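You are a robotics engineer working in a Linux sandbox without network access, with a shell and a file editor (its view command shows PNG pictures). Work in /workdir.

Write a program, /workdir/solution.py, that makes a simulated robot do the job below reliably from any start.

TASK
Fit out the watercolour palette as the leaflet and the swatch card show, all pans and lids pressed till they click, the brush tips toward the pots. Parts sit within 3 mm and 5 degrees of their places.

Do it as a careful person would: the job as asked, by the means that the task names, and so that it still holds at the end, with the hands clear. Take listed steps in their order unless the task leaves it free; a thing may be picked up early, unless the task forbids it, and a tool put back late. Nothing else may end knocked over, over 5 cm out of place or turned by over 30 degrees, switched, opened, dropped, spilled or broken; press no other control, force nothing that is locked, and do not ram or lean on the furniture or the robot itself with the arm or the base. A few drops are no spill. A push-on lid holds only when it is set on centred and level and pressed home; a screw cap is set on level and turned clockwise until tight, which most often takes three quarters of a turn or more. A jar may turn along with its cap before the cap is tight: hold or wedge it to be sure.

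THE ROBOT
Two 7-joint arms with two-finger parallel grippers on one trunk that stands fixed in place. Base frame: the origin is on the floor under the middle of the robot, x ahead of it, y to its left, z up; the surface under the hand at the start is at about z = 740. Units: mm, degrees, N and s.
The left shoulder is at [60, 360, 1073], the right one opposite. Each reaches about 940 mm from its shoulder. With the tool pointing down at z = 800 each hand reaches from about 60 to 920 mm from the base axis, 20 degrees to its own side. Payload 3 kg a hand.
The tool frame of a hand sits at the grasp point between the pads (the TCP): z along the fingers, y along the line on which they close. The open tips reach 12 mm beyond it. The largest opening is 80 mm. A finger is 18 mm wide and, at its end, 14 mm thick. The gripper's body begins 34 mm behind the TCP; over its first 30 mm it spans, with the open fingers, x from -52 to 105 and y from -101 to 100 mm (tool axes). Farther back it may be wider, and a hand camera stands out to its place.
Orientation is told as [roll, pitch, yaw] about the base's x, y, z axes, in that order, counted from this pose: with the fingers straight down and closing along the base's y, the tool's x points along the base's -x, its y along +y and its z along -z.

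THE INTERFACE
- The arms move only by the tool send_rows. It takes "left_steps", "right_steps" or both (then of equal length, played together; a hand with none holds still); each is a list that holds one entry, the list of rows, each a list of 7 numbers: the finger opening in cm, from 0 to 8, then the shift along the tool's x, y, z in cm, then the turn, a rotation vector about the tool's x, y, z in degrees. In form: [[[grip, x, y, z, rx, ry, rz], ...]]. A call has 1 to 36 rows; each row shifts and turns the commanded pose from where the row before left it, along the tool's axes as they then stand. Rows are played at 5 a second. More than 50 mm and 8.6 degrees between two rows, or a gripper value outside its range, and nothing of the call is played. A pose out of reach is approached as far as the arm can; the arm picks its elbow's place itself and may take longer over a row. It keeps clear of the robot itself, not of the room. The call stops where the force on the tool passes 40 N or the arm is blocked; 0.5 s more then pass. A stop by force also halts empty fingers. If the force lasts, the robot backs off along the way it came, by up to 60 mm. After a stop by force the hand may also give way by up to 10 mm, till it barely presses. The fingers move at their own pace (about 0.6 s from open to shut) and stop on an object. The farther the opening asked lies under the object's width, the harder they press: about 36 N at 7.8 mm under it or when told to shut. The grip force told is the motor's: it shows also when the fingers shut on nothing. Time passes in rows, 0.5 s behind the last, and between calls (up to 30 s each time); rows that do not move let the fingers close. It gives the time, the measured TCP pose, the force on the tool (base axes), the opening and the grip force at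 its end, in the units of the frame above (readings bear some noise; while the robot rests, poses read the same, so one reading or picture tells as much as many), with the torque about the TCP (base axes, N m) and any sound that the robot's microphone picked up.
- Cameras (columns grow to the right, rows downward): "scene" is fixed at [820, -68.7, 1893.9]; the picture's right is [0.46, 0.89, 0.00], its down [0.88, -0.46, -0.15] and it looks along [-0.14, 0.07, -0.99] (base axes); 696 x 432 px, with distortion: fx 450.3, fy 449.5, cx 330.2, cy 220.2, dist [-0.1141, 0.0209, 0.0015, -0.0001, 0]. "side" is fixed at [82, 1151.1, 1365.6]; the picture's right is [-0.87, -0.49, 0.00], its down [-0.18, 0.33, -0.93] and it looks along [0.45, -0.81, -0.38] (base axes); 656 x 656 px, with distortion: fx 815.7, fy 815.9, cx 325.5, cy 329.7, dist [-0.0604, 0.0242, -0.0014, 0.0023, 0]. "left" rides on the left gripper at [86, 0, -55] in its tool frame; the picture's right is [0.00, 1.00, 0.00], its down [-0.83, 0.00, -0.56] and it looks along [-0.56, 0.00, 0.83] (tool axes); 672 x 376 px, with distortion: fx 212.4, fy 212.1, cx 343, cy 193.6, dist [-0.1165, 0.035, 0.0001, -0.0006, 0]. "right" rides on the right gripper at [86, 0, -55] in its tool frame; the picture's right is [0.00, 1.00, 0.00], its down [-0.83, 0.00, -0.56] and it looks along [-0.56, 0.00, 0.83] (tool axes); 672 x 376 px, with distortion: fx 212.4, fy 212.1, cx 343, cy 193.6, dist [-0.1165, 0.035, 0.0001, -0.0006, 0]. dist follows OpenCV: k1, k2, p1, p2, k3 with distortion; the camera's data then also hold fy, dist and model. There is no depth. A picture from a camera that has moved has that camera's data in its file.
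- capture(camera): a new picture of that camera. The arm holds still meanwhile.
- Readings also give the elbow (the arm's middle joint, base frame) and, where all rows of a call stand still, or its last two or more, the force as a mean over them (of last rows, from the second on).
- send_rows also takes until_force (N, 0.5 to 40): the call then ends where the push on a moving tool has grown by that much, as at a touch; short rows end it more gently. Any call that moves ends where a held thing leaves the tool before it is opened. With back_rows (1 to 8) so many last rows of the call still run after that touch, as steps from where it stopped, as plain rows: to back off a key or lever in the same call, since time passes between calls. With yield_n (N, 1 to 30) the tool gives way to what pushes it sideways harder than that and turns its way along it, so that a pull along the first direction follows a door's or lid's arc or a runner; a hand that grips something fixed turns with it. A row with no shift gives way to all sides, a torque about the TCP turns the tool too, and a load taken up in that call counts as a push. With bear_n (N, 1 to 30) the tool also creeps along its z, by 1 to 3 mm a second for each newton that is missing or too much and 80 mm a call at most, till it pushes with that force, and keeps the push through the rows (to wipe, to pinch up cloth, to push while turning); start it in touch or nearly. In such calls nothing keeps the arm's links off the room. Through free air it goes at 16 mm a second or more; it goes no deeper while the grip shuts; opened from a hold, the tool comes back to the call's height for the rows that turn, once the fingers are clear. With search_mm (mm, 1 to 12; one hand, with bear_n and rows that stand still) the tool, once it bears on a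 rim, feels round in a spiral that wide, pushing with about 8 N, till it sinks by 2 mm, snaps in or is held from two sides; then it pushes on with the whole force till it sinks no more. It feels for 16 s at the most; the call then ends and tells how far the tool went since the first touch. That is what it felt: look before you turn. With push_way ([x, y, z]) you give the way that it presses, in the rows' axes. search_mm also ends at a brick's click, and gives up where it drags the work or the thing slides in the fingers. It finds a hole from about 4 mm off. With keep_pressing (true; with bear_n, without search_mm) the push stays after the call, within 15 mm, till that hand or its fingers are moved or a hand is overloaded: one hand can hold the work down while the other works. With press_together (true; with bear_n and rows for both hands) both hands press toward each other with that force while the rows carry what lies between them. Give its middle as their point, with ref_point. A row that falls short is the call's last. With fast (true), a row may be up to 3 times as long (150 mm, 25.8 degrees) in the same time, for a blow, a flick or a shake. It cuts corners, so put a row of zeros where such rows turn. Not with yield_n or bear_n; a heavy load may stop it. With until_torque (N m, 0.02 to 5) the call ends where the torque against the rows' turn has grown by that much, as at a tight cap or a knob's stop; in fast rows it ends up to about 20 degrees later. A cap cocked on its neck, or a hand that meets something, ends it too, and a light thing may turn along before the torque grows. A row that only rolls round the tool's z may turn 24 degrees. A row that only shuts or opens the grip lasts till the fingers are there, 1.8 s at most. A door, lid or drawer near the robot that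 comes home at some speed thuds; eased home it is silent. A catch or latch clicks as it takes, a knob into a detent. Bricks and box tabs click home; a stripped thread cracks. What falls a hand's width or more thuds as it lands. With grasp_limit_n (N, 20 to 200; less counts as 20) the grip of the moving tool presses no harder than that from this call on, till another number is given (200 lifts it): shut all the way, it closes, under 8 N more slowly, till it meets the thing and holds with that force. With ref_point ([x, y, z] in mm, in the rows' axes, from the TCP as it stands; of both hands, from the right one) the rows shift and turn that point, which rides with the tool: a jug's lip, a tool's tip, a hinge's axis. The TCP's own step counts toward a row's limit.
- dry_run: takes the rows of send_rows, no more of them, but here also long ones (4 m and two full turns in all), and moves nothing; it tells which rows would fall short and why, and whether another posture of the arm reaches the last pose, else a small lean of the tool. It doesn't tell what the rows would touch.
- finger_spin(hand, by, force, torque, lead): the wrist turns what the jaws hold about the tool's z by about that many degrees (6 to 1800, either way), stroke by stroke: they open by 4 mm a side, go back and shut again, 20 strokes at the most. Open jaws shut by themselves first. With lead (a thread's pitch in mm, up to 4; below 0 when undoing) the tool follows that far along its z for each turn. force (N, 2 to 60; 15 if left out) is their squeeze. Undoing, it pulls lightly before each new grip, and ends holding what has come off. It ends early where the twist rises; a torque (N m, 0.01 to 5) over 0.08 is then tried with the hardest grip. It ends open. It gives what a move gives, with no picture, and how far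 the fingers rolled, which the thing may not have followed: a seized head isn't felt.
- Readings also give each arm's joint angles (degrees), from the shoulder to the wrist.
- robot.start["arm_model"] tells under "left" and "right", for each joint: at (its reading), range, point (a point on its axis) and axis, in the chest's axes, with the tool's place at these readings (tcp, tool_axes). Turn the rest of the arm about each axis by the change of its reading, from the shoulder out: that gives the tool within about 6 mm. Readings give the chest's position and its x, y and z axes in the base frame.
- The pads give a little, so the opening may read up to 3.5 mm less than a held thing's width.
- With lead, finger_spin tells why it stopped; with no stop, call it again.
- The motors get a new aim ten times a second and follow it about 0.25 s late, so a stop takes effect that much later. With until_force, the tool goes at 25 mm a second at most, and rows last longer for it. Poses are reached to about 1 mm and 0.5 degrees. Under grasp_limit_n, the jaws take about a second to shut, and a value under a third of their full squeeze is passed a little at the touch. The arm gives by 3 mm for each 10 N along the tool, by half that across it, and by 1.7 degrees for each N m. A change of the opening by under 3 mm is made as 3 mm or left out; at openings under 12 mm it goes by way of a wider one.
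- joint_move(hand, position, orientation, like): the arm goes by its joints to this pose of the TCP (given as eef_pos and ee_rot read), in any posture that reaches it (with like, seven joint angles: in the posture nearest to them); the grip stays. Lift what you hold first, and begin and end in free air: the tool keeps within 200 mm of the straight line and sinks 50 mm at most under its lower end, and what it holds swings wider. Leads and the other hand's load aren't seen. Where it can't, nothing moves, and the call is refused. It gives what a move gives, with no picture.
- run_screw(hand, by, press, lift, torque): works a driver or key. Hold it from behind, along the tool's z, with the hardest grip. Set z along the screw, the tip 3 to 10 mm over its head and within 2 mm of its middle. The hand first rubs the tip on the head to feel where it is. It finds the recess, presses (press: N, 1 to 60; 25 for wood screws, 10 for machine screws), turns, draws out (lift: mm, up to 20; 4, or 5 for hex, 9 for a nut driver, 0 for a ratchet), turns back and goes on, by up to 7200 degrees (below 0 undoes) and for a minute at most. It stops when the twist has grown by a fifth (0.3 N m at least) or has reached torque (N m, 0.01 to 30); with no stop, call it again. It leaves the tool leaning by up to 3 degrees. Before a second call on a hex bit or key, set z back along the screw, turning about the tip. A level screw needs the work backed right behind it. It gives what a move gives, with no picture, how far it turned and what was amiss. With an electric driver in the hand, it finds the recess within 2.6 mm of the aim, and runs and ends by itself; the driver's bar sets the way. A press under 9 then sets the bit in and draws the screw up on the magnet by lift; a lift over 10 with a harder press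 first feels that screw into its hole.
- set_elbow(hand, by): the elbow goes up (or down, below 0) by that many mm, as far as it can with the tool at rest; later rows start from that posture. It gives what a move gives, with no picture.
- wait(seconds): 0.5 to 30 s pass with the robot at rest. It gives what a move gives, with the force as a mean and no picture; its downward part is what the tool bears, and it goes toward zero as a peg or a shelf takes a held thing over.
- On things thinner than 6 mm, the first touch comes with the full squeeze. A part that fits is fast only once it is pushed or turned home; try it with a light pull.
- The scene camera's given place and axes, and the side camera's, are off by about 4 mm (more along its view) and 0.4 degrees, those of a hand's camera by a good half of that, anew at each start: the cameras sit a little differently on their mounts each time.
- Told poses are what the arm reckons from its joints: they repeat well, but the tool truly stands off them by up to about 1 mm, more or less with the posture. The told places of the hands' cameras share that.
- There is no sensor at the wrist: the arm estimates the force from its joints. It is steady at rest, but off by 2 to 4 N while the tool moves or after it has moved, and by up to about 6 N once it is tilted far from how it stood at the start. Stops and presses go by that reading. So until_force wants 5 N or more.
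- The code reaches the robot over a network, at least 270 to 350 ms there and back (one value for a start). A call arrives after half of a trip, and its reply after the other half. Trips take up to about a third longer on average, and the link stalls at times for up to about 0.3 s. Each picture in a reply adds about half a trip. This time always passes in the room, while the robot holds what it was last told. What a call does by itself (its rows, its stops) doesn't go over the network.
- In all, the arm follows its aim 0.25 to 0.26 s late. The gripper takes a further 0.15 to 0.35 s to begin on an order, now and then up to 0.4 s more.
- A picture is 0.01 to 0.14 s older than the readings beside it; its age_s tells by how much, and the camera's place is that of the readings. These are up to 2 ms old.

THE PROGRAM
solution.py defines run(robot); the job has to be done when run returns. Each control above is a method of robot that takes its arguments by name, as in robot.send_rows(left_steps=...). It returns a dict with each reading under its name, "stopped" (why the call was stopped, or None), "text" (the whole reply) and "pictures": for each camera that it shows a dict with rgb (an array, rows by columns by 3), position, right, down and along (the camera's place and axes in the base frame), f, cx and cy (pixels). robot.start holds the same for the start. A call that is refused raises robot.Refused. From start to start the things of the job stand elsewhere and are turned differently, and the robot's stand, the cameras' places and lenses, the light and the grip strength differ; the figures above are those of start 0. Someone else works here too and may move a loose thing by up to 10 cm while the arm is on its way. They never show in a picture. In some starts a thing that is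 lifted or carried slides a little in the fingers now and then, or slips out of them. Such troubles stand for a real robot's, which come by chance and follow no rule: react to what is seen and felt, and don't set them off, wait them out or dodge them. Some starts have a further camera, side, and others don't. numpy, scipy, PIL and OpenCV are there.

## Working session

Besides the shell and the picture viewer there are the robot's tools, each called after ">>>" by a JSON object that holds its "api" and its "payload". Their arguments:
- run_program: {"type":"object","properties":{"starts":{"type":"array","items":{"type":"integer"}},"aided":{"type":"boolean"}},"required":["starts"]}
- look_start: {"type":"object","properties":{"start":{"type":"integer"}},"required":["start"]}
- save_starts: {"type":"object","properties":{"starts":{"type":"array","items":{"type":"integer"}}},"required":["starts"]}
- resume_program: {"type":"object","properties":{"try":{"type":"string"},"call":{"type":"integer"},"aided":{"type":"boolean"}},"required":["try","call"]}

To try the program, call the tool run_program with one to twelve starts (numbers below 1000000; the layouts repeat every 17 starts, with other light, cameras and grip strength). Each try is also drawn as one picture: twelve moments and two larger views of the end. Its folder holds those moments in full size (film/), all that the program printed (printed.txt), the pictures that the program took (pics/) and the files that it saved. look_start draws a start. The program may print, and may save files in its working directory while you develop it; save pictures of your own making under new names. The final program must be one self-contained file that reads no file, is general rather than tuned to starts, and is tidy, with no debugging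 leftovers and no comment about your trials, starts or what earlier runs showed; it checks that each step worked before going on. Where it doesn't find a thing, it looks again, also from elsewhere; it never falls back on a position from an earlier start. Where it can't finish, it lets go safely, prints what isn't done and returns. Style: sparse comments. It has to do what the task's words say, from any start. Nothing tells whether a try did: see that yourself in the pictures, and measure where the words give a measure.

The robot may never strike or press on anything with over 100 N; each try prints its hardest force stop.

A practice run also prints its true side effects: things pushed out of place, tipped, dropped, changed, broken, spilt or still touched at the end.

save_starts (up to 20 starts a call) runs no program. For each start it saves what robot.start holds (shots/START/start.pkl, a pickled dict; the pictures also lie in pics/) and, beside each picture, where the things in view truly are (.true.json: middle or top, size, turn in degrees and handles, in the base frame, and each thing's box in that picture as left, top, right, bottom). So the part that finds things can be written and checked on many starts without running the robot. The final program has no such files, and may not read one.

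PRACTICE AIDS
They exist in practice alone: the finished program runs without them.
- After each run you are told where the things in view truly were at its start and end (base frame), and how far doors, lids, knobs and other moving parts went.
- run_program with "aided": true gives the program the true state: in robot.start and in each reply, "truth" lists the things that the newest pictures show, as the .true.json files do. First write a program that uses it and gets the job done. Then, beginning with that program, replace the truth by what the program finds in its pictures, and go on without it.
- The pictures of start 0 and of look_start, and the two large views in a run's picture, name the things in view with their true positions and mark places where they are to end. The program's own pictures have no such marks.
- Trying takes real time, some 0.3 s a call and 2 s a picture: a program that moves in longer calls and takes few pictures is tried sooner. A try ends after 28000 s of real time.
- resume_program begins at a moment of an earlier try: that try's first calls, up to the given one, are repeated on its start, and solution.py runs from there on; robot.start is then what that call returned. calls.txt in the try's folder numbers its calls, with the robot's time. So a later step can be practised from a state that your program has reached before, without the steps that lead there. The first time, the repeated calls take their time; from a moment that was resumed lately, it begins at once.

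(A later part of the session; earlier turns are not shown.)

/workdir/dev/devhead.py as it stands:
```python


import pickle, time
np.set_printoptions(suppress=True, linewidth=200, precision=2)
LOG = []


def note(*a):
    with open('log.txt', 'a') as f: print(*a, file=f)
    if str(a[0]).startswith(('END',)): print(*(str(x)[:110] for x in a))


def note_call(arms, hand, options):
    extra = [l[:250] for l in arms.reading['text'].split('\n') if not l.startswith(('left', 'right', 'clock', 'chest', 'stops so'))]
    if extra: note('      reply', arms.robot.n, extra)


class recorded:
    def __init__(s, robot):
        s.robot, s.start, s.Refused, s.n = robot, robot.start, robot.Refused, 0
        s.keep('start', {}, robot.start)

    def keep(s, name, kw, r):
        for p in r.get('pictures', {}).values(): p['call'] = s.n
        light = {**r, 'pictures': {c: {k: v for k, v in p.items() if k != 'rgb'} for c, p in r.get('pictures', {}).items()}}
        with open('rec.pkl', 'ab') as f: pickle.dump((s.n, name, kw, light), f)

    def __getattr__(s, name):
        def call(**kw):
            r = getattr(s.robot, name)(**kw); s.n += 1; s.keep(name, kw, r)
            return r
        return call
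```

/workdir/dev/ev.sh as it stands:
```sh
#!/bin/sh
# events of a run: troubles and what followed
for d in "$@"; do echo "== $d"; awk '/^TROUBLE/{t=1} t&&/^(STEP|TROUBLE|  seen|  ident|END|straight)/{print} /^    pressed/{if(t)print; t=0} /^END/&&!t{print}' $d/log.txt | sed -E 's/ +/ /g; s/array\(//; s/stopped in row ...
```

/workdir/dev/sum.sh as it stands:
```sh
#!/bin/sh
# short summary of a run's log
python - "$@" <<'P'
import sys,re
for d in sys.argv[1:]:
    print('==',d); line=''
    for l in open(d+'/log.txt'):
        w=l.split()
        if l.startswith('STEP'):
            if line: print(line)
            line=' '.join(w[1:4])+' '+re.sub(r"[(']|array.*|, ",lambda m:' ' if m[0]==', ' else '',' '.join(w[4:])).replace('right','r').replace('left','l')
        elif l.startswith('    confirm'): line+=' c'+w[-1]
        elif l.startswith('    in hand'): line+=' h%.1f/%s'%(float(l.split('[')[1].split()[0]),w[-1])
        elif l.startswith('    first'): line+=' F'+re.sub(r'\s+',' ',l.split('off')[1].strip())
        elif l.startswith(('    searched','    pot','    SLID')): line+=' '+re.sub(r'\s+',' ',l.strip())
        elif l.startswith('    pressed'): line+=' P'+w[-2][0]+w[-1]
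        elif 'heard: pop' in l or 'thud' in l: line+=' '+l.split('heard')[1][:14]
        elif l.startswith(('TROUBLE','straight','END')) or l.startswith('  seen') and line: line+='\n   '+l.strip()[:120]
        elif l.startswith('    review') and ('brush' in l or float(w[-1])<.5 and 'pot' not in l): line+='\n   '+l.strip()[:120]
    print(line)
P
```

>>> {"api": "run_program", "payload": {"starts": [36,40,41,42]}}

```text
start 36: the program ran to its end; ended at 994 s after 504 calls; force stops 0; side effects: none; picture: runs/022_start36/film.png
truly, at the start (base frame, mm): watercolour palette middle [690.0, 0.0, 753.0], turned -90.0 degrees; water pot middle [560.0, -274.0, 759.0], turned 174.0 degrees; water pot middle [680.0, -481.0, 759.0], turned -157.0 degrees; watercolour brush middle [804.0, 312.0, 758.0], turned -92.0 degrees; watercolour brush middle [764.0, 313.0, 758.0], turned -92.0 degrees; watercolour pan middle [572.0, -123.0, 746.0], turned -8.0 degrees; watercolour pan middle [669.0, 225.0, 746.0], turned 167.0 degrees; watercolour pan middle [695.0, -278.0, 746.0], turned 7.0 degrees; watercolour pan middle [459.0, 402.0, 746.0], turned 173.0 degrees; watercolour pan middle [831.0, 160.0, 746.0], turned 152.0 degrees; watercolour pan middle [829.0, -68.0, 746.0], turned -165.0 degrees; watercolour pan middle [655.0, 372.0, 746.0], turned 34.0 degrees; watercolour pan middle [817.0, -200.0, 746.0], turned 150.0 degrees; watercolour pan middle [818.0, -123.0, 746.0], turned 171.0 degrees; watercolour pan middle [754.0, 175.0, 746.0], turned 97.0 degrees; watercolour pan middle [664.0, 276.0, 746.0], turned -80.0 degrees
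truly, at the end (base frame, mm): watercolour palette middle [688.0, 0.0, 753.0], turned -89.0 degrees; water pot middle [741.0, -96.0, 770.0], turned 177.0 degrees; water pot middle [681.0, -97.0, 770.0], turned -146.0 degrees; watercolour brush middle [641.0, 20.0, 763.0], turned -89.0 degrees; watercolour brush middle [613.0, 19.0, 763.0], turned -89.0 degrees; watercolour pan middle [739.0, 117.0, 757.0], turned -89.0 degrees; watercolour pan middle [739.0, 90.0, 757.0], turned 91.0 degrees; watercolour pan middle [739.0, 63.0, 757.0], turned 91.0 degrees; watercolour pan middle [740.0, 36.0, 757.0], turned 91.0 degrees; watercolour pan middle [740.0, 9.0, 757.0], turned 91.0 degrees; watercolour pan middle [740.0, -18.0, 757.0], turned -89.0 degrees; watercolour pan middle [685.0, 116.0, 757.0], turned 91.0 degrees; watercolour pan middle [685.0, 89.0, 757.0], turned 91.0 degrees; watercolour pan middle [685.0, 62.0, 757.0], turned 91.0 degrees; watercolour pan middle [686.0, 35.0, 757.0], turned 91.0 degrees; watercolour pan middle [686.0, 8.0, 757.0], turned -89.0 degrees
green pot: stopped in row 5 (right hand): the held thing left the tool; the commanded pose is now the measured one
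green pot: the green pot is not in the hand
END [] 18 994.3

start 40: the program ran to its end; ended at 923 s after 484 calls; force stops 0; side effects: none; picture: runs/022_start40/film.png
truly, at the start (base frame, mm): watercolour palette middle [619.0, -5.0, 753.0], turned -176.0 degrees; water pot middle [865.0, -422.0, 759.0], turned -139.0 degrees; water pot middle [660.0, -176.0, 759.0], turned 24.0 degrees; watercolour brush middle [802.0, 270.0, 758.0], turned -95.0 degrees; watercolour brush middle [762.0, 273.0, 758.0], turned -95.0 degrees; watercolour pan middle [817.0, -551.0, 746.0], turned -59.0 degrees; watercolour pan middle [808.0, 108.0, 746.0], turned 0.0 degrees; watercolour pan middle [469.0, -245.0, 746.0], turned 89.0 degrees; watercolour pan middle [715.0, 190.0, 746.0], turned -177.0 degrees; watercolour pan middle [669.0, 144.0, 746.0], turned 58.0 degrees; watercolour pan middle [852.0, -327.0, 746.0], turned 179.0 degrees; watercolour pan middle [623.0, 305.0, 746.0], turned -84.0 degrees; watercolour pan middle [711.0, -351.0, 746.0], turned 68.0 degrees; watercolour pan middle [734.0, -462.0, 746.0], turned -61.0 degrees; watercolour pan middle [625.0, 207.0, 746.0], turned -168.0 degrees; watercolour pan middle [864.0, 230.0, 746.0], turned 0.0 degrees
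truly, at the end (base frame, mm): watercolour palette middle [619.0, -5.0, 753.0], turned -176.0 degrees; water pot middle [526.0, -64.0, 770.0], turned -120.0 degrees; water pot middle [522.0, -5.0, 770.0], turned 29.0 degrees; watercolour brush middle [634.0, 42.0, 763.0], turned -176.0 degrees; watercolour brush middle [631.0, 71.0, 763.0], turned -176.0 degrees; watercolour pan middle [739.0, -49.0, 757.0], turned 5.0 degrees; watercolour pan middle [712.0, -51.0, 757.0], turned 4.0 degrees; watercolour pan middle [685.0, -53.0, 757.0], turned 4.0 degrees; watercolour pan middle [658.0, -55.0, 757.0], turned -176.0 degrees; watercolour pan middle [631.0, -57.0, 757.0], turned 4.0 degrees; watercolour pan middle [604.0, -59.0, 757.0], turned -176.0 degrees; watercolour pan middle [735.0, 5.0, 757.0], turned 4.0 degrees; watercolour pan middle [708.0, 3.0, 757.0], turned 5.0 degrees; watercolour pan middle [681.0, 1.0, 757.0], turned 4.0 degrees; watercolour pan middle [654.0, -1.0, 757.0], turned -176.0 degrees; watercolour pan middle [627.0, -3.0, 757.0], turned 4.0 degrees
END [] 18 922.7

start 41: the program ran to its end; ended at 817 s after 417 calls; force stops 0; side effects: none; picture: runs/022_start41/film.png
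truly, at the start (base frame, mm): watercolour palette middle [589.0, -10.0, 753.0], turned -170.0 degrees; water pot middle [807.0, -424.0, 759.0], turned 39.0 degrees; water pot middle [589.0, -463.0, 759.0], turned -35.0 degrees; watercolour brush middle [817.0, 241.0, 758.0], turned -90.0 degrees; watercolour brush middle [777.0, 241.0, 758.0], turned -90.0 degrees; watercolour pan middle [755.0, -181.0, 746.0], turned 30.0 degrees; watercolour pan middle [552.0, 218.0, 746.0], turned -55.0 degrees; watercolour pan middle [564.0, -172.0, 746.0], turned 177.0 degrees; watercolour pan middle [561.0, 279.0, 746.0], turned 93.0 degrees; watercolour pan middle [625.0, 206.0, 746.0], turned 163.0 degrees; watercolour pan middle [690.0, -288.0, 746.0], turned 25.0 degrees; watercolour pan middle [671.0, 326.0, 746.0], turned 53.0 degrees; watercolour pan middle [418.0, -216.0, 746.0], turned -132.0 degrees; watercolour pan middle [791.0, -267.0, 746.0], turned -163.0 degrees; watercolour pan middle [597.0, 135.0, 746.0], turned 96.0 degrees; watercolour pan middle [699.0, 440.0, 746.0], turned -150.0 degrees
truly, at the end (base frame, mm): watercolour palette middle [590.0, -11.0, 753.0], turned -170.0 degrees; water pot middle [503.0, -79.0, 770.0], turned 79.0 degrees; water pot middle [492.0, -20.0, 770.0], turned -38.0 degrees; watercolour brush middle [599.0, 39.0, 763.0], turned -170.0 degrees; watercolour brush middle [595.0, 66.0, 763.0], turned -170.0 degrees; watercolour pan middle [713.0, -42.0, 757.0], turned 11.0 degrees; watercolour pan middle [686.0, -46.0, 757.0], turned 10.0 degrees; watercolour pan middle [660.0, -51.0, 757.0], turned -170.0 degrees; watercolour pan middle [633.0, -56.0, 757.0], turned -170.0 degrees; watercolour pan middle [607.0,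 -61.0, 757.0], turned -170.0 degrees; watercolour pan middle [580.0, -65.0, 757.0], turned 10.0 degrees; watercolour pan middle [703.0, 12.0, 757.0], turned 10.0 degrees; watercolour pan middle [677.0, 7.0, 757.0], turned -170.0 degrees; watercolour pan middle [650.0, 2.0, 757.0], turned -170.0 degrees; watercolour pan middle [624.0, -3.0, 757.0], turned 10.0 degrees; watercolour pan middle [597.0, -8.0, 757.0], turned -170.0 degrees
END [] 18 816.9

start 42: the program ran to its end; ended at 956 s after 489 calls; force stops 0; side effects: none; picture: runs/022_start42/film.png
truly, at the start (base frame, mm): watercolour palette middle [486.0, 39.0, 753.0], turned -119.0 degrees; water pot middle [468.0, -205.0, 759.0], turned 89.0 degrees; water pot middle [543.0, -309.0, 759.0], turned -50.0 degrees; watercolour brush middle [730.0, 233.0, 758.0], turned -96.0 degrees; watercolour brush middle [690.0, 237.0, 758.0], turned -96.0 degrees; watercolour pan middle [684.0, -16.0, 746.0], turned -65.0 degrees; watercolour pan middle [538.0, 455.0, 746.0], turned -9.0 degrees; watercolour pan middle [496.0, -399.0, 746.0], turned 173.0 degrees; watercolour pan middle [632.0, 317.0, 746.0], turned -51.0 degrees; watercolour pan middle [406.0, 275.0, 746.0], turned -11.0 degrees; watercolour pan middle [697.0, -420.0, 746.0], turned -22.0 degrees; watercolour pan middle [443.0, 381.0, 746.0], turned -35.0 degrees; watercolour pan middle [711.0, -101.0, 746.0], turned -137.0 degrees; watercolour pan middle [655.0, -204.0, 746.0], turned 143.0 degrees; watercolour pan middle [580.0, 303.0, 746.0], turned -60.0 degrees; watercolour pan middle [730.0, 68.0, 746.0], turned -68.0 degrees
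truly, at the end (base frame, mm): watercolour palette middle [484.0, 38.0, 753.0], turned -119.0 degrees; water pot middle [482.0, -72.0, 770.0], turned 88.0 degrees; water pot middle [429.0, -42.0, 770.0], turned -19.0 degrees; watercolour brush middle [452.0, 77.0, 763.0], turned -119.0 degrees; watercolour brush middle [428.0, 91.0, 763.0], turned -119.0 degrees; watercolour pan middle [586.0, 114.0, 757.0], turned -120.0 degrees; watercolour pan middle [573.0, 91.0, 757.0], turned 61.0 degrees; watercolour pan middle [560.0, 67.0, 757.0], turned -119.0 degrees; watercolour pan middle [546.0, 43.0, 757.0], turned -119.0 degrees; watercolour pan middle [533.0, 20.0, 757.0], turned 61.0 degrees; watercolour pan middle [520.0, -4.0, 757.0], turned 60.0 degrees; watercolour pan middle [539.0, 140.0, 757.0], turned 61.0 degrees; watercolour pan middle [525.0, 117.0, 757.0], turned -120.0 degrees; watercolour pan middle [512.0, 93.0, 757.0], turned 61.0 degrees; watercolour pan middle [499.0, 70.0, 757.0], turned -119.0 degrees; watercolour pan middle [486.0, 46.0, 757.0], turned -119.0 degrees
beige pan: the beige pan does not go in
END [] 18 955.6
```

```bash
cd /workdir; for s in 36 40 41 42; do echo $s $(grep 'review .* brush' runs/022_start$s/log.txt | sed -E 's/ +review //; s/ brush \[[^]]*\]//; s/ +/ /g; s/\[ ?/[/' | awk '{print $1 $2 "/" $NF}'); done; dev/ev.sh runs/022_*; dev/sum.sh runs/022_start42 | grep -A2 '^beige' | cut -c1-330; dev/sum.sh runs/022_* | grep -E '^(red|black) brush' | cut -c1-150; grep -h 'set down' runs/022_*/log.txt | sed -E 's/ +/ /g' | head -20
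```

```text
36 red[-0.85/0.69 black[-0.11/0.76 red[-1.87/0.73 black[-0.76/0.78
40 red[-0.61/0.64 black[0.82/0.58 red[-0.13/0.76 black[0.71/0.7
41 red[0.33/0.77 black[0.2/0.65 black[-1.45/0.75 red[0.29/0.77
42 red[0.81/0.78 black[0.41/0.77 red[-0.15/0.74 black[-0.87/0.74
== runs/022_start36
TROUBLE 372  5 (right hand): the held thing left the tool
TROUBLE 373 the green pot is not in the hand
 seen pot 0 [ 699.04 -373.44 740. 0. ] 1.14 [0.8 0.61 5.4 ] 1
 identified 0 [ 698.8 -372.74 740. 0. 0. 0. ] [0.3 0.3] 0.55 4.99
STEP green pot 784.5 ('right', 315, 0, 0, 10.0, 0, 0, [680.76, -95.99, 751. , 0.5 ]))
 pressed green pot False 0.35
END [] 18 994.3
== runs/022_start40
END [] 18 922.7
== runs/022_start41
END [] 18 816.9
== runs/022_start42
TROUBLE 250 the beige pan does not go in
STEP beige pan 531.2 ('right', 0, 0, 0, 10.0, 0, 0, [512.68, 92.87, 752. , 420.73]))
 pressed beige pan True -1.76
END [] 18 955.6
beige pan 468.2 r 0 0 0 10.0 0 0  c0.7 h-0.9/0.75 h1.6/0.4 h-0.4/0.57 F[ 0.39 0.09 -0.16] -0.02 PT-1.22 : pop']

   TROUBLE 250 the beige pan does not go in
beige pan 531.2 r 0 0 0 10.0 0 0  c0.63 h0.7/0.58 h0.7/0.53 h-0.2/0.57 F[ 0.68 -0.17 -1.64] -1.76 PT-1.76
brown pan 566.9 l 180 0 0 10.0 0 0  c0.68 h-0.1/0.56 h-0.1/0.52 h-0.4/0.46 F[-0.3 -0.14 0.5 ] 0.6 PT-0.5
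grey pan 604.9 l 270 0 0 10.0 0 0  c0.57
red brush 889.5 l 0 0 0 10.0 0 0  c0.74 h-0.4/0.52 h0.0/0.42 h-0.2/0.48 F[ 0.16 -0.28 0.21] 0.05 PF-0.75
black brush 927.6 l 0 0 0 10.0 0 0  c0.76 h-0.3/0.49 h-1.3/0.64 h-0.8/0.68 F[ 0.7 -0.19 0.11] 0.2 PF-0.0
red brush 830.3 l 180 0 0 10.0 0 0  c0.59 h-0.8/0.63 h-0.5/0.6 h0.2/0.54 F[ 0.29 -0.3 -0.87] -0.9 PF-0.9
black brush 869.2 l 180 0 0 10.0 0 0  c0.66 h0.1/0.55 h-0.0/0.57 h-0.0/0.53 F[0.35 0.04 0.04] -0.0 PF-0.1
red brush 719.4 l 180 -10 -16 10.0 0 0  c0.68 h-0.8/0.39 h-0.6/0.67 h-0.3/0.68 F[ 0.57 -0.2 0.96] 0.64 PF-0.26
black brush 760.6 l 0 0 0 10.0 0 0  c0.67 h0.3/0.54 h0.3/0.73 h-1.2/0.67 F[-0.52 0.34 0.13] 0.0 PF0.01
red brush 863.8 l 0 0 16 10.0 0 0  c0.62 h0.1/0.58 h-0.0/0.66 h0.1/0.67 F[-0.46 0.37 0.66] 0.41 PF0.31
black brush 904.9 l 0 0 0 10.0 0 0  c0.6 h-1.2/0.47 h-1.7/0.6 h-0.8/0.53 F[-0.31 -0.09 -0.29] -0.31 PF-0.41
 set down [ 580. -180. 740. 9.47] [ 580.08 -180.27 740.3 9.9 ]
 set down [700. 210. 740. 152.25] [ 700.59 209.92 745.44 -207.6 ]
 set down [ 730. -210. 740. 15.17] [ 731.06 -210.04 740.12 16.2 ]
 set down [ 730. -210. 740. 171.91] [ 730.4 -209.29 740.2 172.2 ]
 set down [610. 150. 740. 0.62] [609.5 149.56 740.38 3.4 ]
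 set down [ 730. -210. 740. -0.2] [ 730.04 -210.1 740.45 -0.7 ]
 set down [730. 150. 740. 1.32] [ 730.53 149.59 740.8 -358.5 ]
 set down [ 730. -150. 740. 79.32] [ 731.11 -150.05 740.19 -280.7 ]
 set down [ 730. -210. 740. 0.] [ 729.15 -209.38 740.5 -0.1 ]
 set down [640. 0. 740. 41.07] [640.67 -0.08 740.12 42.1 ]
 set down [ 653.91 -205.93 740. 142.6 ] [ 653.18 -205.52 739.68 142.7 ]
 set down [640. 30. 740. 112.37] [ 640.55 29.43 739.7 -247.7 ]
```

```bash
cd /workdir && ls && wc -l src/*.py && cat build.sh && ls runs | tail -20
```

```text
__pycache__
build.sh
dev
pics
runs
shots
solution.py
src
start0
v
  218 src/1_model.py
  143 src/2_view.py
  120 src/3_fit.py
  170 src/4_find.py
  163 src/5_arms.py
  200 src/6_room.py
  326 src/7_bench.py
  338 src/8_job.py
 1678 total
#!/bin/sh
# dev build (with logging) unless "final" is given
cd /workdir
if [ "$1" = final ]; then cat src/[0-9]*.py | grep -v '#D$' > ${2:-solution.py}; else cat src/[0-9]*.py dev/devhead.py > solution.py; fi
python -m py_compile ${2:-solution.py}
018_start27
018_start28
018_start29
018_start30
019_start26
019_start30
020_start30
020_start31
020_start32
020_start33
021_start34
021_start35
021_start36
021_start37
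021_start38
021_start39
022_start36
022_start40
022_start41
022_start42
```

```bash
cd /workdir && cat src/1_model.py src/2_view.py src/3_fit.py
```

```text
"""Fits out the watercolour palette: pans row by row, pots, lids, brushes.

Millimetres and degrees in the base frame. A pose is x, y, z of a thing's foot, its yaw and its tilt about x and y.
A stance is x, y, z of a TCP with the tool's yaw, lean and roll.
The palette's own axes are u (toward the pots) and v (toward the back row).
"""
from copy import copy
from dataclasses import dataclass, field, replace
from itertools import chain, islice, product

import cv2
import numpy as np
from scipy.optimize import linear_sum_assignment
from scipy.spatial.transform import Rotation

TABLE = 740.0
HANDS = ('left', 'right')
DOWN = np.diag([-1.0, 1.0, -1.0])
UP = np.array([0.0, 0.0, 1.0])
CAMERA = np.array([85.6, 0.0, -54.55])

# The order of the swatch card, as the leaflet lays it out.
COLOURS = ('yellow', 'orange', 'red', 'pink', 'purple', 'blue', 'teal', 'green', 'beige', 'brown', 'grey', 'black')
WELLS = {c: (-116.0 + 27.0 * (i % 6), 52.5 - 54.0 * (i // 6)) for i, c in enumerate(COLOURS)}
RINGS = {'blue': (97.0, 52.4), 'green': (97.0, -7.6)}
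CLIPS = {'red': (-37.3, -46.6), 'black': (-37.3, -74.6)}
PLATE, WALL, RING, CLIP = 11.0, 14.6, 18.0, 25.5
STANDS = {'leaflet': (424.0, 301.0), 'card': (244.0, 154.0)}
SLOPE = np.array([np.sin(0.5), 0.0, np.cos(0.5)])
REST = 13.0
OPEN = 10.0
EASED = 4.0
NEAR = 2.1
ROLLING = (-48.0, 30.0)

# Logarithms of red, green and blue, against those of a grey table in the same light.
TINTS = dict(zip(COLOURS, np.array([
    (0.62, 0.47, -0.93), (0.62, 0.0, -0.98), (0.44, -0.72, -0.79), (0.6, -0.04, 0.23),
    (-0.09, -0.59, 0.13), (-0.7, -0.39, 0.32), (-0.85, 0.12, 0.07), (-0.48, 0.12, -0.73),
    (0.45, 0.26, -0.11), (-0.08, -0.45, -0.76), (0.02, 0.02, 0.04), (-0.69, -0.73, -0.77)])))
WHITE = np.array([0.6, 0.57, 0.54])


def turn(yaw):
    c, s = np.cos(np.radians(yaw)), np.sin(np.radians(yaw))
    return np.array([[c, -s, 0.0], [s, c, 0.0], [0.0, 0.0, 1.0]])


def rotation(vector):
    return cv2.Rodrigues(np.radians(np.asarray(vector, float)))[0]


def tool_axes(yaw, lean, roll):
    """Lean tips the fingers away from the camera's side, about the line on which they close; roll tips that line."""
    return turn(yaw) @ rotation([0, -lean, 0]) @ rotation([roll, 0, 0]) @ DOWN


def turn_between(axes, other):
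    return Rotation.from_matrix(axes.T @ other).as_rotvec(degrees=True)


def wrap(angle, period=360.0):
    return (angle + period / 2) % period - period / 2


def pose_at(x, y, z=TABLE, yaw=0.0):
    return np.array([x, y, z, yaw, 0.0, 0.0])


def axes_of(pose):
    return rotation([pose[4], pose[5], 0]) @ turn(pose[3])


def placed(points, pose):
    return np.asarray(points, float) @ axes_of(pose).T + pose[:3]


def box(xs, ys, zs):
    return np.array([(x, y, z) for x in xs for y in ys for z in zs], float)


def edge(start, end, spacing, facing=0, bright=0):
    """Rows of an outline: point, tangent, the side it shows from (1 outer, -1 inner), its brighter side (1 inner)."""
    start, end = np.array(start, float), np.array(end, float)
    length = np.linalg.norm(end - start)
    way = (end - start) / length
    along = np.linspace(0.07 * length, 0.93 * length, max(2, round(length / spacing)))
    return np.array([(*(start + way * t), *way, facing, bright) for t in along])


def polygon(corners, spacing, facing=0, bright=0):
    return np.vstack([edge(corners[i - 1], corners[i], spacing, facing, bright) for i in range(len(corners))])


def rectangle(x, y, z, width, length, spacing, facing=0, bright=0):
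    corners = [(x + i * width / 2, y + j * length / 2, z) for i, j in ((-1, -1), (1, -1), (1, 1), (-1, 1))]
    return polygon(corners, spacing, facing, bright)


def circle(x, y, z, radius, count, facing=0, bright=0):
    angles = np.arange(count) * 2 * np.pi / count
    ways = zip(np.cos(angles), np.sin(angles))
    return np.array([(x + radius * c, y + radius * s, z, -s, c, 0, facing, bright) for c, s in ways])


def palette_outline():
    rows = [rectangle(0, 0, PLATE, 285, 180, 3, 0, 1)]
    for v in (52.5, -1.5):
        rows += [rectangle(-48.5, v, WALL, 165.3, 37.4, 4, -1, -1), rectangle(-48.5, v, PLATE, 165.3, 37.4, 4, 1, -1)]
    for u, v in WELLS.values():
        rows += [rectangle(u, v, WALL, 21.1, 31.2, 4, 1, 1), rectangle(u, v, PLATE, 21.1, 31.2, 4, -1, 1)]
    for u, v in RINGS.values():
        rows += [circle(u, v, RING, 24, 40, -1, -1), circle(u, v, PLATE, 24, 40, 1, -1),
                 circle(u, v, RING, 20.6, 40, 1, 1), circle(u, v, PLATE, 20.6, 40, -1, 1)]
    return np.vstack(rows)


def brush_outline():
    """About the point midway between its two supports, with the tip toward x."""
    rows = []
    for s in (-1, 1):
        side = [(x, y * s, 5) for x, y in ((-70.5, 2.7), (-55, 5), (53, 5), (78, 4.3), (88, 4.8), (106, 0.5))]
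        rows += [edge(a, b, 3) for a, b in zip(side, side[1:])]
    rows += [edge((x, -half, z), (x, half, z), 0.4) for x, half, z in ((-70.7, 2, 5), (53.8, 3, 9.6), (78.7, 2.5, 9))]
    return np.vstack(rows)


def stand_corners(width, length):
    return np.array([(0, side * width / 2, 2) + SLOPE * up * length for side, up in ((1, 0), (-1, 0), (-1, 1), (1, 1))])


@dataclass(eq=False)
class Kind:
    name: str
    places: dict
    outline: np.ndarray
    body: np.ndarray      # corners of its hull
    patch: np.ndarray     # points that show its colour
    around: np.ndarray    # points of the table beside it
    period: float         # it looks the same when turned by this much
    grip: float           # the TCP's height over its foot
    seat: float           # its foot's height over the table, in its place
    rim: float            # the height of the rim that it is lowered into
    release: float        # how far the fingers may open there
    press: float
    clicks: bool
    slide: int = 0        # how far it can slide down in the fingers and still be held
    quarters: int = 0     # the quarter turns by which it has tumbled

    @property
    def height(self):
        return self.body[:, 2].max()

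    @property
    def tints(self):
        return np.array([WHITE if self.quarters else TINTS[colour] for colour in self.places])


def rings(z, *radii):
    return np.vstack([circle(0, 0, z, radius, 24)[:, :3] for radius in radii])


# From afar the metal walls show dark against the plate; close up, only their top edges are to be relied on.
PALETTE = palette_outline()
RIMS = np.vstack([rectangle(0, 0, PLATE, 285, 180, 2, 0, 1), PALETTE[PALETTE[:, 2] > PLATE] * (1, 1, 1, 1, 1, 1, 0, 0)])
PAN = Kind(
    'pan', WELLS,
    np.vstack([rectangle(0, 0, 12, 18, 28.1, 1.2, -1), rectangle(0, 0, 9.8, 18, 28.1, 1.2, 1),
               rectangle(0, 0, 0, 19, 29, 2.5, 1)]),
    box((-10, 10), (-15, 15), (0, 12)), box(range(-5, 6, 2), range(-9, 10, 2), (12,)), rings(0, 26, 32),
    period=180, grip=18.2, seat=12, rim=WALL, release=5, press=22, clicks=True)
POT = Kind(
    'pot', RINGS,
    np.vstack([circle(0, 0, 38.2, 20, 80, -1), circle(0, 0, 38.2, 18.2, 80, 1), circle(0, 0, 0, 19.6, 30, 1)]),
    np.vstack([rings(0, 20), rings(38, 20)]), rings(30, 12, 17), rings(0, 45, 52),
    period=15, grip=28, seat=11, rim=RING, release=10, press=10, clicks=False, slide=18)
LID = Kind(
    'lid', RINGS,
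    np.vstack([circle(0, 0, 12.5, 22.3, 90), circle(0, 0, 0, 21.7, 50, 1)]),
    np.vstack([rings(0, 22.3), rings(12.5, 22.3)]), rings(12.5, 8, 15), rings(0, 34, 40),
    period=15, grip=15, seat=39.5, rim=49.2, release=9, press=20, clicks=True, slide=4)
BRUSH = Kind(
    'brush', CLIPS, brush_outline(), box((-70.7, 107.5), (-5, 5), (0, 10)),
    box(range(-55, 50, 5), (-2, 2), (9,)), box(range(70, 125, 5), (-16, 16), (-REST,)),
    period=360, grip=13, seat=18, rim=CLIP, release=4, press=10, clicks=False)
KINDS = (PAN, POT, LID, BRUSH)
PAN_ON_SIDE = replace(
    PAN, outline=np.vstack([rectangle(0, 0, 20, 11.5, 29.6, 1.2), rectangle(0, 0, 0, 11.5, 29.6, 2.5, 1)]),
    body=box((-6, 6), (-15, 15), (0, 20)), patch=box((-2, 0, 2), range(-9, 10, 2), (20,)), grip=22, quarters=1)
PAN_FACE_DOWN = replace(
    PAN, outline=np.vstack([rectangle(0, 0, 12, 19.6, 29.6, 1.2), rectangle(0, 0, 1.5, 20, 30, 2.5, 1)]), quarters=2)


@dataclass(eq=False)
class Part:
    kind: Kind
    pose: np.ndarray
    colour: str = None
    looks: list = field(default_factory=list)    # for each picture: its weight, and how badly each colour fits
    barred: list = field(default_factory=list)   # grasps that have failed where it lies
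    misses: list = field(default_factory=list)   # the hands and yaws with which it has not gone in
    inspected: bool = False
    done: bool = False

    @property
    def name(self):
        return f'{self.colour} {self.kind.name}'

    @property
    def astray(self):
        """It lies on top of something, and need not lie level."""
        return self.pose[2] not in (TABLE, TABLE + REST)

    def hull(self):
        return placed(self.kind.body, self.pose)

    def misfits(self):
        return sum(weight * costs for weight, costs in self.looks) / sum(weight for weight, _ in self.looks)


def finger_hulls(opening):
    hulls = [box((-50, 32), (-105, 105), (-60, -37))]
    for s in (-1, 1):
        y = s * opening / 2
        hulls.append(box((-10, 10), (y - s, y + 15 * s), (-6, 13.5)))
        hulls.append(np.vstack([box((-10, 10), (y + 6 * s, y + 16 * s), (0,)),
                                box((-12, 12), (y + 10 * s, y + 28 * s), (-22,))]))
        hulls.append(box((-12, 12), (y + 4 * s, y + 28 * s), (-45, -22)))
    return hulls


def glare_gain(level):
    """Cameras flatten the contrast of what is nearly white; this makes up for it."""
    return np.maximum((level + 30) / (440 - 1.55 * level), 1)


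class View:
    """A picture with its camera; mount is a shift and a turn in the camera's axes, and a shift of the whole arm."""

    def __init__(self, picture, mount, hand=None, tool=None, opening=80.0):
        self.rgb = np.asarray(picture['rgb'])[..., :3]
        self.image = cv2.GaussianBlur(self.rgb.astype(np.float32), (0, 0), 0.5)
        self.log = np.log(self.image + 14)
        self.focal = np.array([picture['f'], picture.get('fy', picture['f'])])
        self.centre = np.array([picture['cx'], picture['cy']])
        self.dist = np.asarray(picture.get('dist', np.zeros(5)), float)
        left, _, right = np.linalg.svd(np.array([picture['right'], picture['down'], picture['along']]).T)
        self.told = np.asarray(picture['position'], float), left @ right
        self.hand = hand
        self.call = picture.get('call')  #D
        self.remount(mount)
        self.free = np.zeros(self.rgb.shape[:2], np.uint8)
        self.free[2:-2, 2:-2] = 1
        if tool is not None:
            for hull in finger_hulls(opening):
                self.cover(hull @ tool[1].T + tool[0], 3)

    def remount(self, mount):
        origin, axes = self.told
        self.origin, self.axes = origin + axes @ mount[:3] + mount[6:], axes @ rotation(mount[3:6])

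    def project(self, points):
        d = (points - self.origin) @ self.axes
        depth = np.maximum(d[..., 2], 0.3 * np.hypot(d[..., 0], d[..., 1]) + 1e-6)
        x, y = d[..., 0] / depth, d[..., 1] / depth
        k1, k2, p1, p2, k3 = self.dist
        r2 = x * x + y * y
        scale = 1 + r2 * (k1 + r2 * (k2 + r2 * k3))
        u = x * scale + 2 * p1 * x * y + p2 * (r2 + 2 * x * x)
        v = y * scale + p1 * (r2 + 2 * y * y) + 2 * p2 * x * y
        return np.stack([u, v], -1) * self.focal + self.centre

    def cover(self, corners, margin=2):
        """Leaves out the pixels behind a convex body."""
        blend = np.linspace(0, 1, 7)[:, None, None, None]
        points = (corners[:, None] * blend + corners[None] * (1 - blend)).reshape(-1, 3)
        points = points[(points - self.origin) @ self.axes[:, 2] > 5]
        if len(points) > 2:
            outline = cv2.convexHull(np.clip(self.project(points), -3000, 3000).round().astype(np.int32))
            cv2.fillConvexPoly(self.free, outline, 0)
            cv2.polylines(self.free, [outline], True, 0, 2 * margin)

    def without(self, hulls):
        view = copy(self)
        view.free = self.free.copy()
        for hull in hulls:
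            view.cover(hull)
        return view

    def within(self, hull):
        view = self.without([hull])
        view.free = cv2.erode(self.free - view.free, np.ones((7, 7), np.uint8))
        return view

    def pick(self, image, pixels, mode=cv2.INTER_LINEAR):
        pixels = np.asarray(pixels, np.float32)
        if not pixels.size:
            return np.zeros(pixels.shape[:-1] + image.shape[2:], image.dtype)
        flat = pixels.reshape(-1, pixels.shape[-2], 2)
        out = cv2.remap(image, flat, None, mode, borderMode=cv2.BORDER_CONSTANT)
        return out.reshape(pixels.shape[:-1] + image.shape[2:])

    def sees(self, pixels):
        return self.pick(self.free, pixels, cv2.INTER_NEAREST) > 0

    def sharpness(self, points):
        """Pixels for each millimetre of a level surface, the poorer way."""
        d = points - self.origin
        reach = np.linalg.norm(d, axis=-1)
        return self.focal[0] * np.abs(d[..., 2]) / reach ** 2


class Map:
    """Top view, at one height, of a piece of the table: edges (their angle doubled) and colours of several views."""

    def __init__(self, views, low, high, z, step=1.0):
        self.low, self.step = np.array(low[:2], float), step
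        xs, ys = (np.arange(low[i], high[i], step, dtype=np.float32) for i in (0, 1))
        self.grid = np.stack([*np.meshgrid(xs, ys, indexing='ij'), np.full((len(xs), len(ys)), z, np.float32)], -1)
        shape = self.grid.shape[:2]
        self.edges, self.colour, self.weight = (np.zeros(shape + depth, np.float32) for depth in ((2,), (3,), ()))
        for view in views:
            self.add(view)
        self.edges /= self.weight[..., None] + 0.01
        self.colour /= self.weight[..., None] + 1e-6

    def add(self, view):
        coarse = self.grid[::8, ::8]
        rows, columns = np.nonzero(view.sees(view.project(coarse)) & (view.sharpness(coarse) > 0.25))
        if not len(rows):
            return
        part = np.s_[max(0, 8 * rows.min() - 8):8 * rows.max() + 9, max(0, 8 * columns.min() - 8):8 * columns.max() + 9]
        pixels = view.project(self.grid[part])
        weight = np.clip(view.sharpness(self.grid[part]) - 0.25, 0, 0.7) ** 2 * view.sees(pixels)
        weight = cv2.erode(weight.astype(np.float32), np.ones((3, 3), np.uint8))
        image = cv2.GaussianBlur(view.pick(view.log, pixels), (0, 0), 0.7)
        gx, gy = cv2.Sobel(image, -1, 0, 1) / 8, cv2.Sobel(image, -1, 1, 0) / 8
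        edges = np.stack([(gx * gx - gy * gy).mean(2), (2 * gx * gy).mean(2)], -1)
        edges *= glare_gain(np.exp(image.mean(2)) - 14)[..., None] ** 2
        edges /= np.linalg.norm(edges, axis=2, keepdims=True) + 0.04 ** 2
        self.edges[part] += edges * weight[..., None]
        self.colour[part] += image * weight[..., None]
        self.weight[part] += weight

    def kernel(self, points, values):
        cells = points[:, :2] / self.step
        half = int(np.abs(cells).max()) + 2
        kernel = np.zeros((2 * half + 1, 2 * half + 1), np.float32)
        base = np.floor(cells).astype(int)
        for corner in ((0, 0), (0, 1), (1, 0), (1, 1)):
            share = np.prod(1 - np.abs(cells - base - corner), axis=1)
            np.add.at(kernel, tuple((base + corner + half).T), values * share / len(points))
        return kernel

    def mean(self, image, points, values=1.0):
        return cv2.filter2D(image, -1, self.kernel(points, values), borderType=cv2.BORDER_CONSTANT)

    def support(self, points, tangents):
        """For each place of an outline, how well the edges run along it."""
        doubled = 2 * np.arctan2(tangents[:, 1], tangents[:, 0])
        return -sum(self.mean(self.edges[..., i], points, wave(doubled)) for i, wave in enumerate((np.cos, np.sin)))


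class Trace:
    """How strong an edge one picture has at each offset across each visible point of an outline."""
    STEP = 0.25

    def __init__(self, view, outline, pose, reach):
        points, tangents = placed(outline[:, :3], pose), outline[:, 3:6] @ axes_of(pose).T
        facing = outline[:, 6] * np.einsum('ij,ij->i', np.cross(tangents, axes_of(pose)[:, 2]), view.origin - points)
        pixels = view.project(points)
        ways = view.project(points + 0.2 * tangents) - pixels
        keep = view.sees(pixels) & (facing >= 0)
        self.view, self.outline, self.points, self.pixels = view, outline[keep], outline[keep, :3], pixels[keep]
        ways = ways[keep] / np.linalg.norm(ways[keep], axis=1, keepdims=True)
        self.normals = ways[:, ::-1] * [1, -1]
        self.offsets = np.arange(-reach, reach + 0.01, self.STEP)
        self.strength = np.zeros((len(ways), len(self.offsets)), np.float32)
        if len(ways):
            across = self.pixels[:, None] + self.normals[:, None] * self.offsets[:, None]
            samples = [view.pick(view.image, across + ways[:, None] * k, cv2.INTER_CUBIC) for k in (-1.2, 0, 1.2)]
            profile = sum(samples) / 3
            slope = cv2.GaussianBlur(np.gradient(profile, self.STEP, axis=1), (7, 1), 1.3)
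            slant = (samples[2] - samples[0]) / 2.4
            bright = self.outline[:, 7:8]
            strength = np.where(bright, bright * slope.mean(2), np.sqrt((slope ** 2).mean(2)))
            strength -= 0.5 * cv2.GaussianBlur(np.sqrt((slant ** 2).mean(2)), (7, 1), 1.5)
            level = profile.mean((1, 2))[:, None]
            self.strength = np.maximum(strength, 0) * glare_gain(level) / (level + 30) * view.sees(across)
        self.rows = np.arange(len(ways))

    def shifts(self, pose):
        return np.einsum('ij,ij->i', self.view.project(placed(self.points, pose)) - self.pixels, self.normals)

    def support(self, shifts):
        cells = np.clip(np.rint((shifts - self.offsets[0]) / self.STEP).astype(int), 0, len(self.offsets) - 1)
        strength = self.strength[self.rows, cells]
        return strength / (strength + 0.04)

    def nearest(self, shifts, width):
        """The offset of the likeliest edge for each point, and its weight."""
        s = self.strength
        peak = np.zeros(s.shape, bool)
        peak[:, 1:-1] = (s[:, 1:-1] > s[:, :-2]) & (s[:, 1:-1] >= s[:, 2:]) & (s[:, :-2] > 0) & (s[:, 2:] > 0)
        likely = peak * s ** 2 / (s ** 2 + 0.025 ** 2) / (1 + ((self.offsets - shifts[:, None]) / width) ** 2) ** 2
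        best = np.clip(likely.argmax(1), 1, len(self.offsets) - 2)
        before, at, after = (s[self.rows, best + k] for k in (-1, 0, 1))
        between = np.clip((after - before) / (4 * at - 2 * before - 2 * after + 1e-9), -0.5, 0.5)
        return self.offsets[best] + self.STEP * between, likely[self.rows, best]


def settle(traces, shifts, values, prior, spread, widest=2.5):
    """Robust least squares of the values that move the outlines; shifts(values) lists them for each trace."""
    free = np.flatnonzero(spread)
    base = shifts(values)
    nudged = values + 0.02 * np.eye(len(values))[free]
    slopes = np.stack([np.concatenate(shifts(each)) - np.concatenate(base) for each in nudged], 1) / 0.02
    splits = np.cumsum([len(b) for b in base])[:-1]
    base, change = np.concatenate(base), np.zeros(len(free))
    stiffness = 1 / np.asarray(spread, float)[free] ** 2
    for width in np.maximum(widest * 0.8 ** np.arange(7), 1.0):
        found = [t.nearest(s, width) for t, s in zip(traces, np.split(base + slopes @ change, splits))]
        offsets, weights = (np.concatenate(part) for part in zip(*found))
        weighted = slopes.T * weights
        pull = weighted @ (offsets - base) + stiffness * (prior - values)[free]
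        change = np.linalg.solve(weighted @ slopes + np.diag(stiffness), pull)
    values = values.copy()
    values[free] += change
    return values


def fit(views, outline, pose, spread, search=None, also=()):
    """The pose that lays an outline on the pictures' edges, and the share of it that they bear out, the poorer way.

    Spread tells how far each number of the pose may be off. Search is a range along the thing's x and y, and of its
    yaw, that is tried throughout. Also lists further pairs of a view and an outline.
    """
    pose, pairs = np.array(pose, float), [(view, outline) for view in views] + list(also)
    if not pairs:
        return pose, 0.0
    if search:
        size = np.linalg.norm(outline[:, :2], axis=1).max()
        fine, farthest = max(0.7, max(search[:2]) / 12), max(search[:2]) + np.radians(size * search[2])
        counts = np.ceil(np.multiply(search, (1, 1, np.radians(size))) / fine).astype(int)
        steps = box(*(np.linspace(-r, r, 1 + 2 * count) for r, count in zip(search, counts)))
        steps[:, :2] = steps[:, :2] @ turn(pose[3])[:2, :2].T
        score = np.zeros(len(steps))
        for view, rows in pairs:
            pixels = view.focal[0] / np.linalg.norm(view.origin - pose[:3]) * farthest
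            trace = Trace(view, rows[::1 + len(rows) // 300], pose, 3 + round(pixels))
            slopes = np.stack([trace.shifts(pose + np.eye(6)[i]) for i in (0, 1, 3)])
            score += trace.support(steps @ slopes).sum(1)
        pose[[0, 1, 3]] += steps[score.argmax()]
    prior = pose.copy()
    for _ in range(2):
        traces = [Trace(view, rows, pose, 4) for view, rows in pairs]
        pose = settle(traces, lambda p: [t.shifts(p) for t in traces], pose, prior, spread)
    weights = np.concatenate([t.nearest(t.shifts(pose), 1.5)[1] for t in traces])
    lengthwise = np.abs(np.concatenate([t.outline[:, 4] for t in traces])) < 0.7
    return pose, min(float(weights[way].sum()) / max(way.sum(), 12) for way in (lengthwise, ~lengthwise))


def calibrate(views, palette, known):
    """Corrects each hand's camera mount and told place, so that all views agree on the palette."""
    values, prior = np.concatenate([palette, *known.values()]), np.concatenate([palette, np.zeros(18)])
    spread = np.array([20, 20, 0, 5, 0, 0] + 2 * [0.6, 0.6, 1.0, 0.1, 0.1, 0.1, 0.3, 0.3, 0.15])

    def mounts(values):
        return dict(zip(HANDS, values[6:].reshape(2, 9)))

    def shifts(values):
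        for trace in traces:
            trace.view.remount(mounts(values)[trace.view.hand])
        return [trace.shifts(values[:6]) for trace in traces]

    plate = rectangle(0, 0, PLATE, 285, 180, 5, 0, 1)
    for outline, reach in ((plate, 10), (plate, 6), (PALETTE, 4), (PALETTE, 4)):
        traces = [Trace(view, outline, values[:6], reach) for view in views]
        values = settle(traces, shifts, values, prior, spread, 0.6 * reach)
        shifts(values)
    return values[:6], mounts(values)
```

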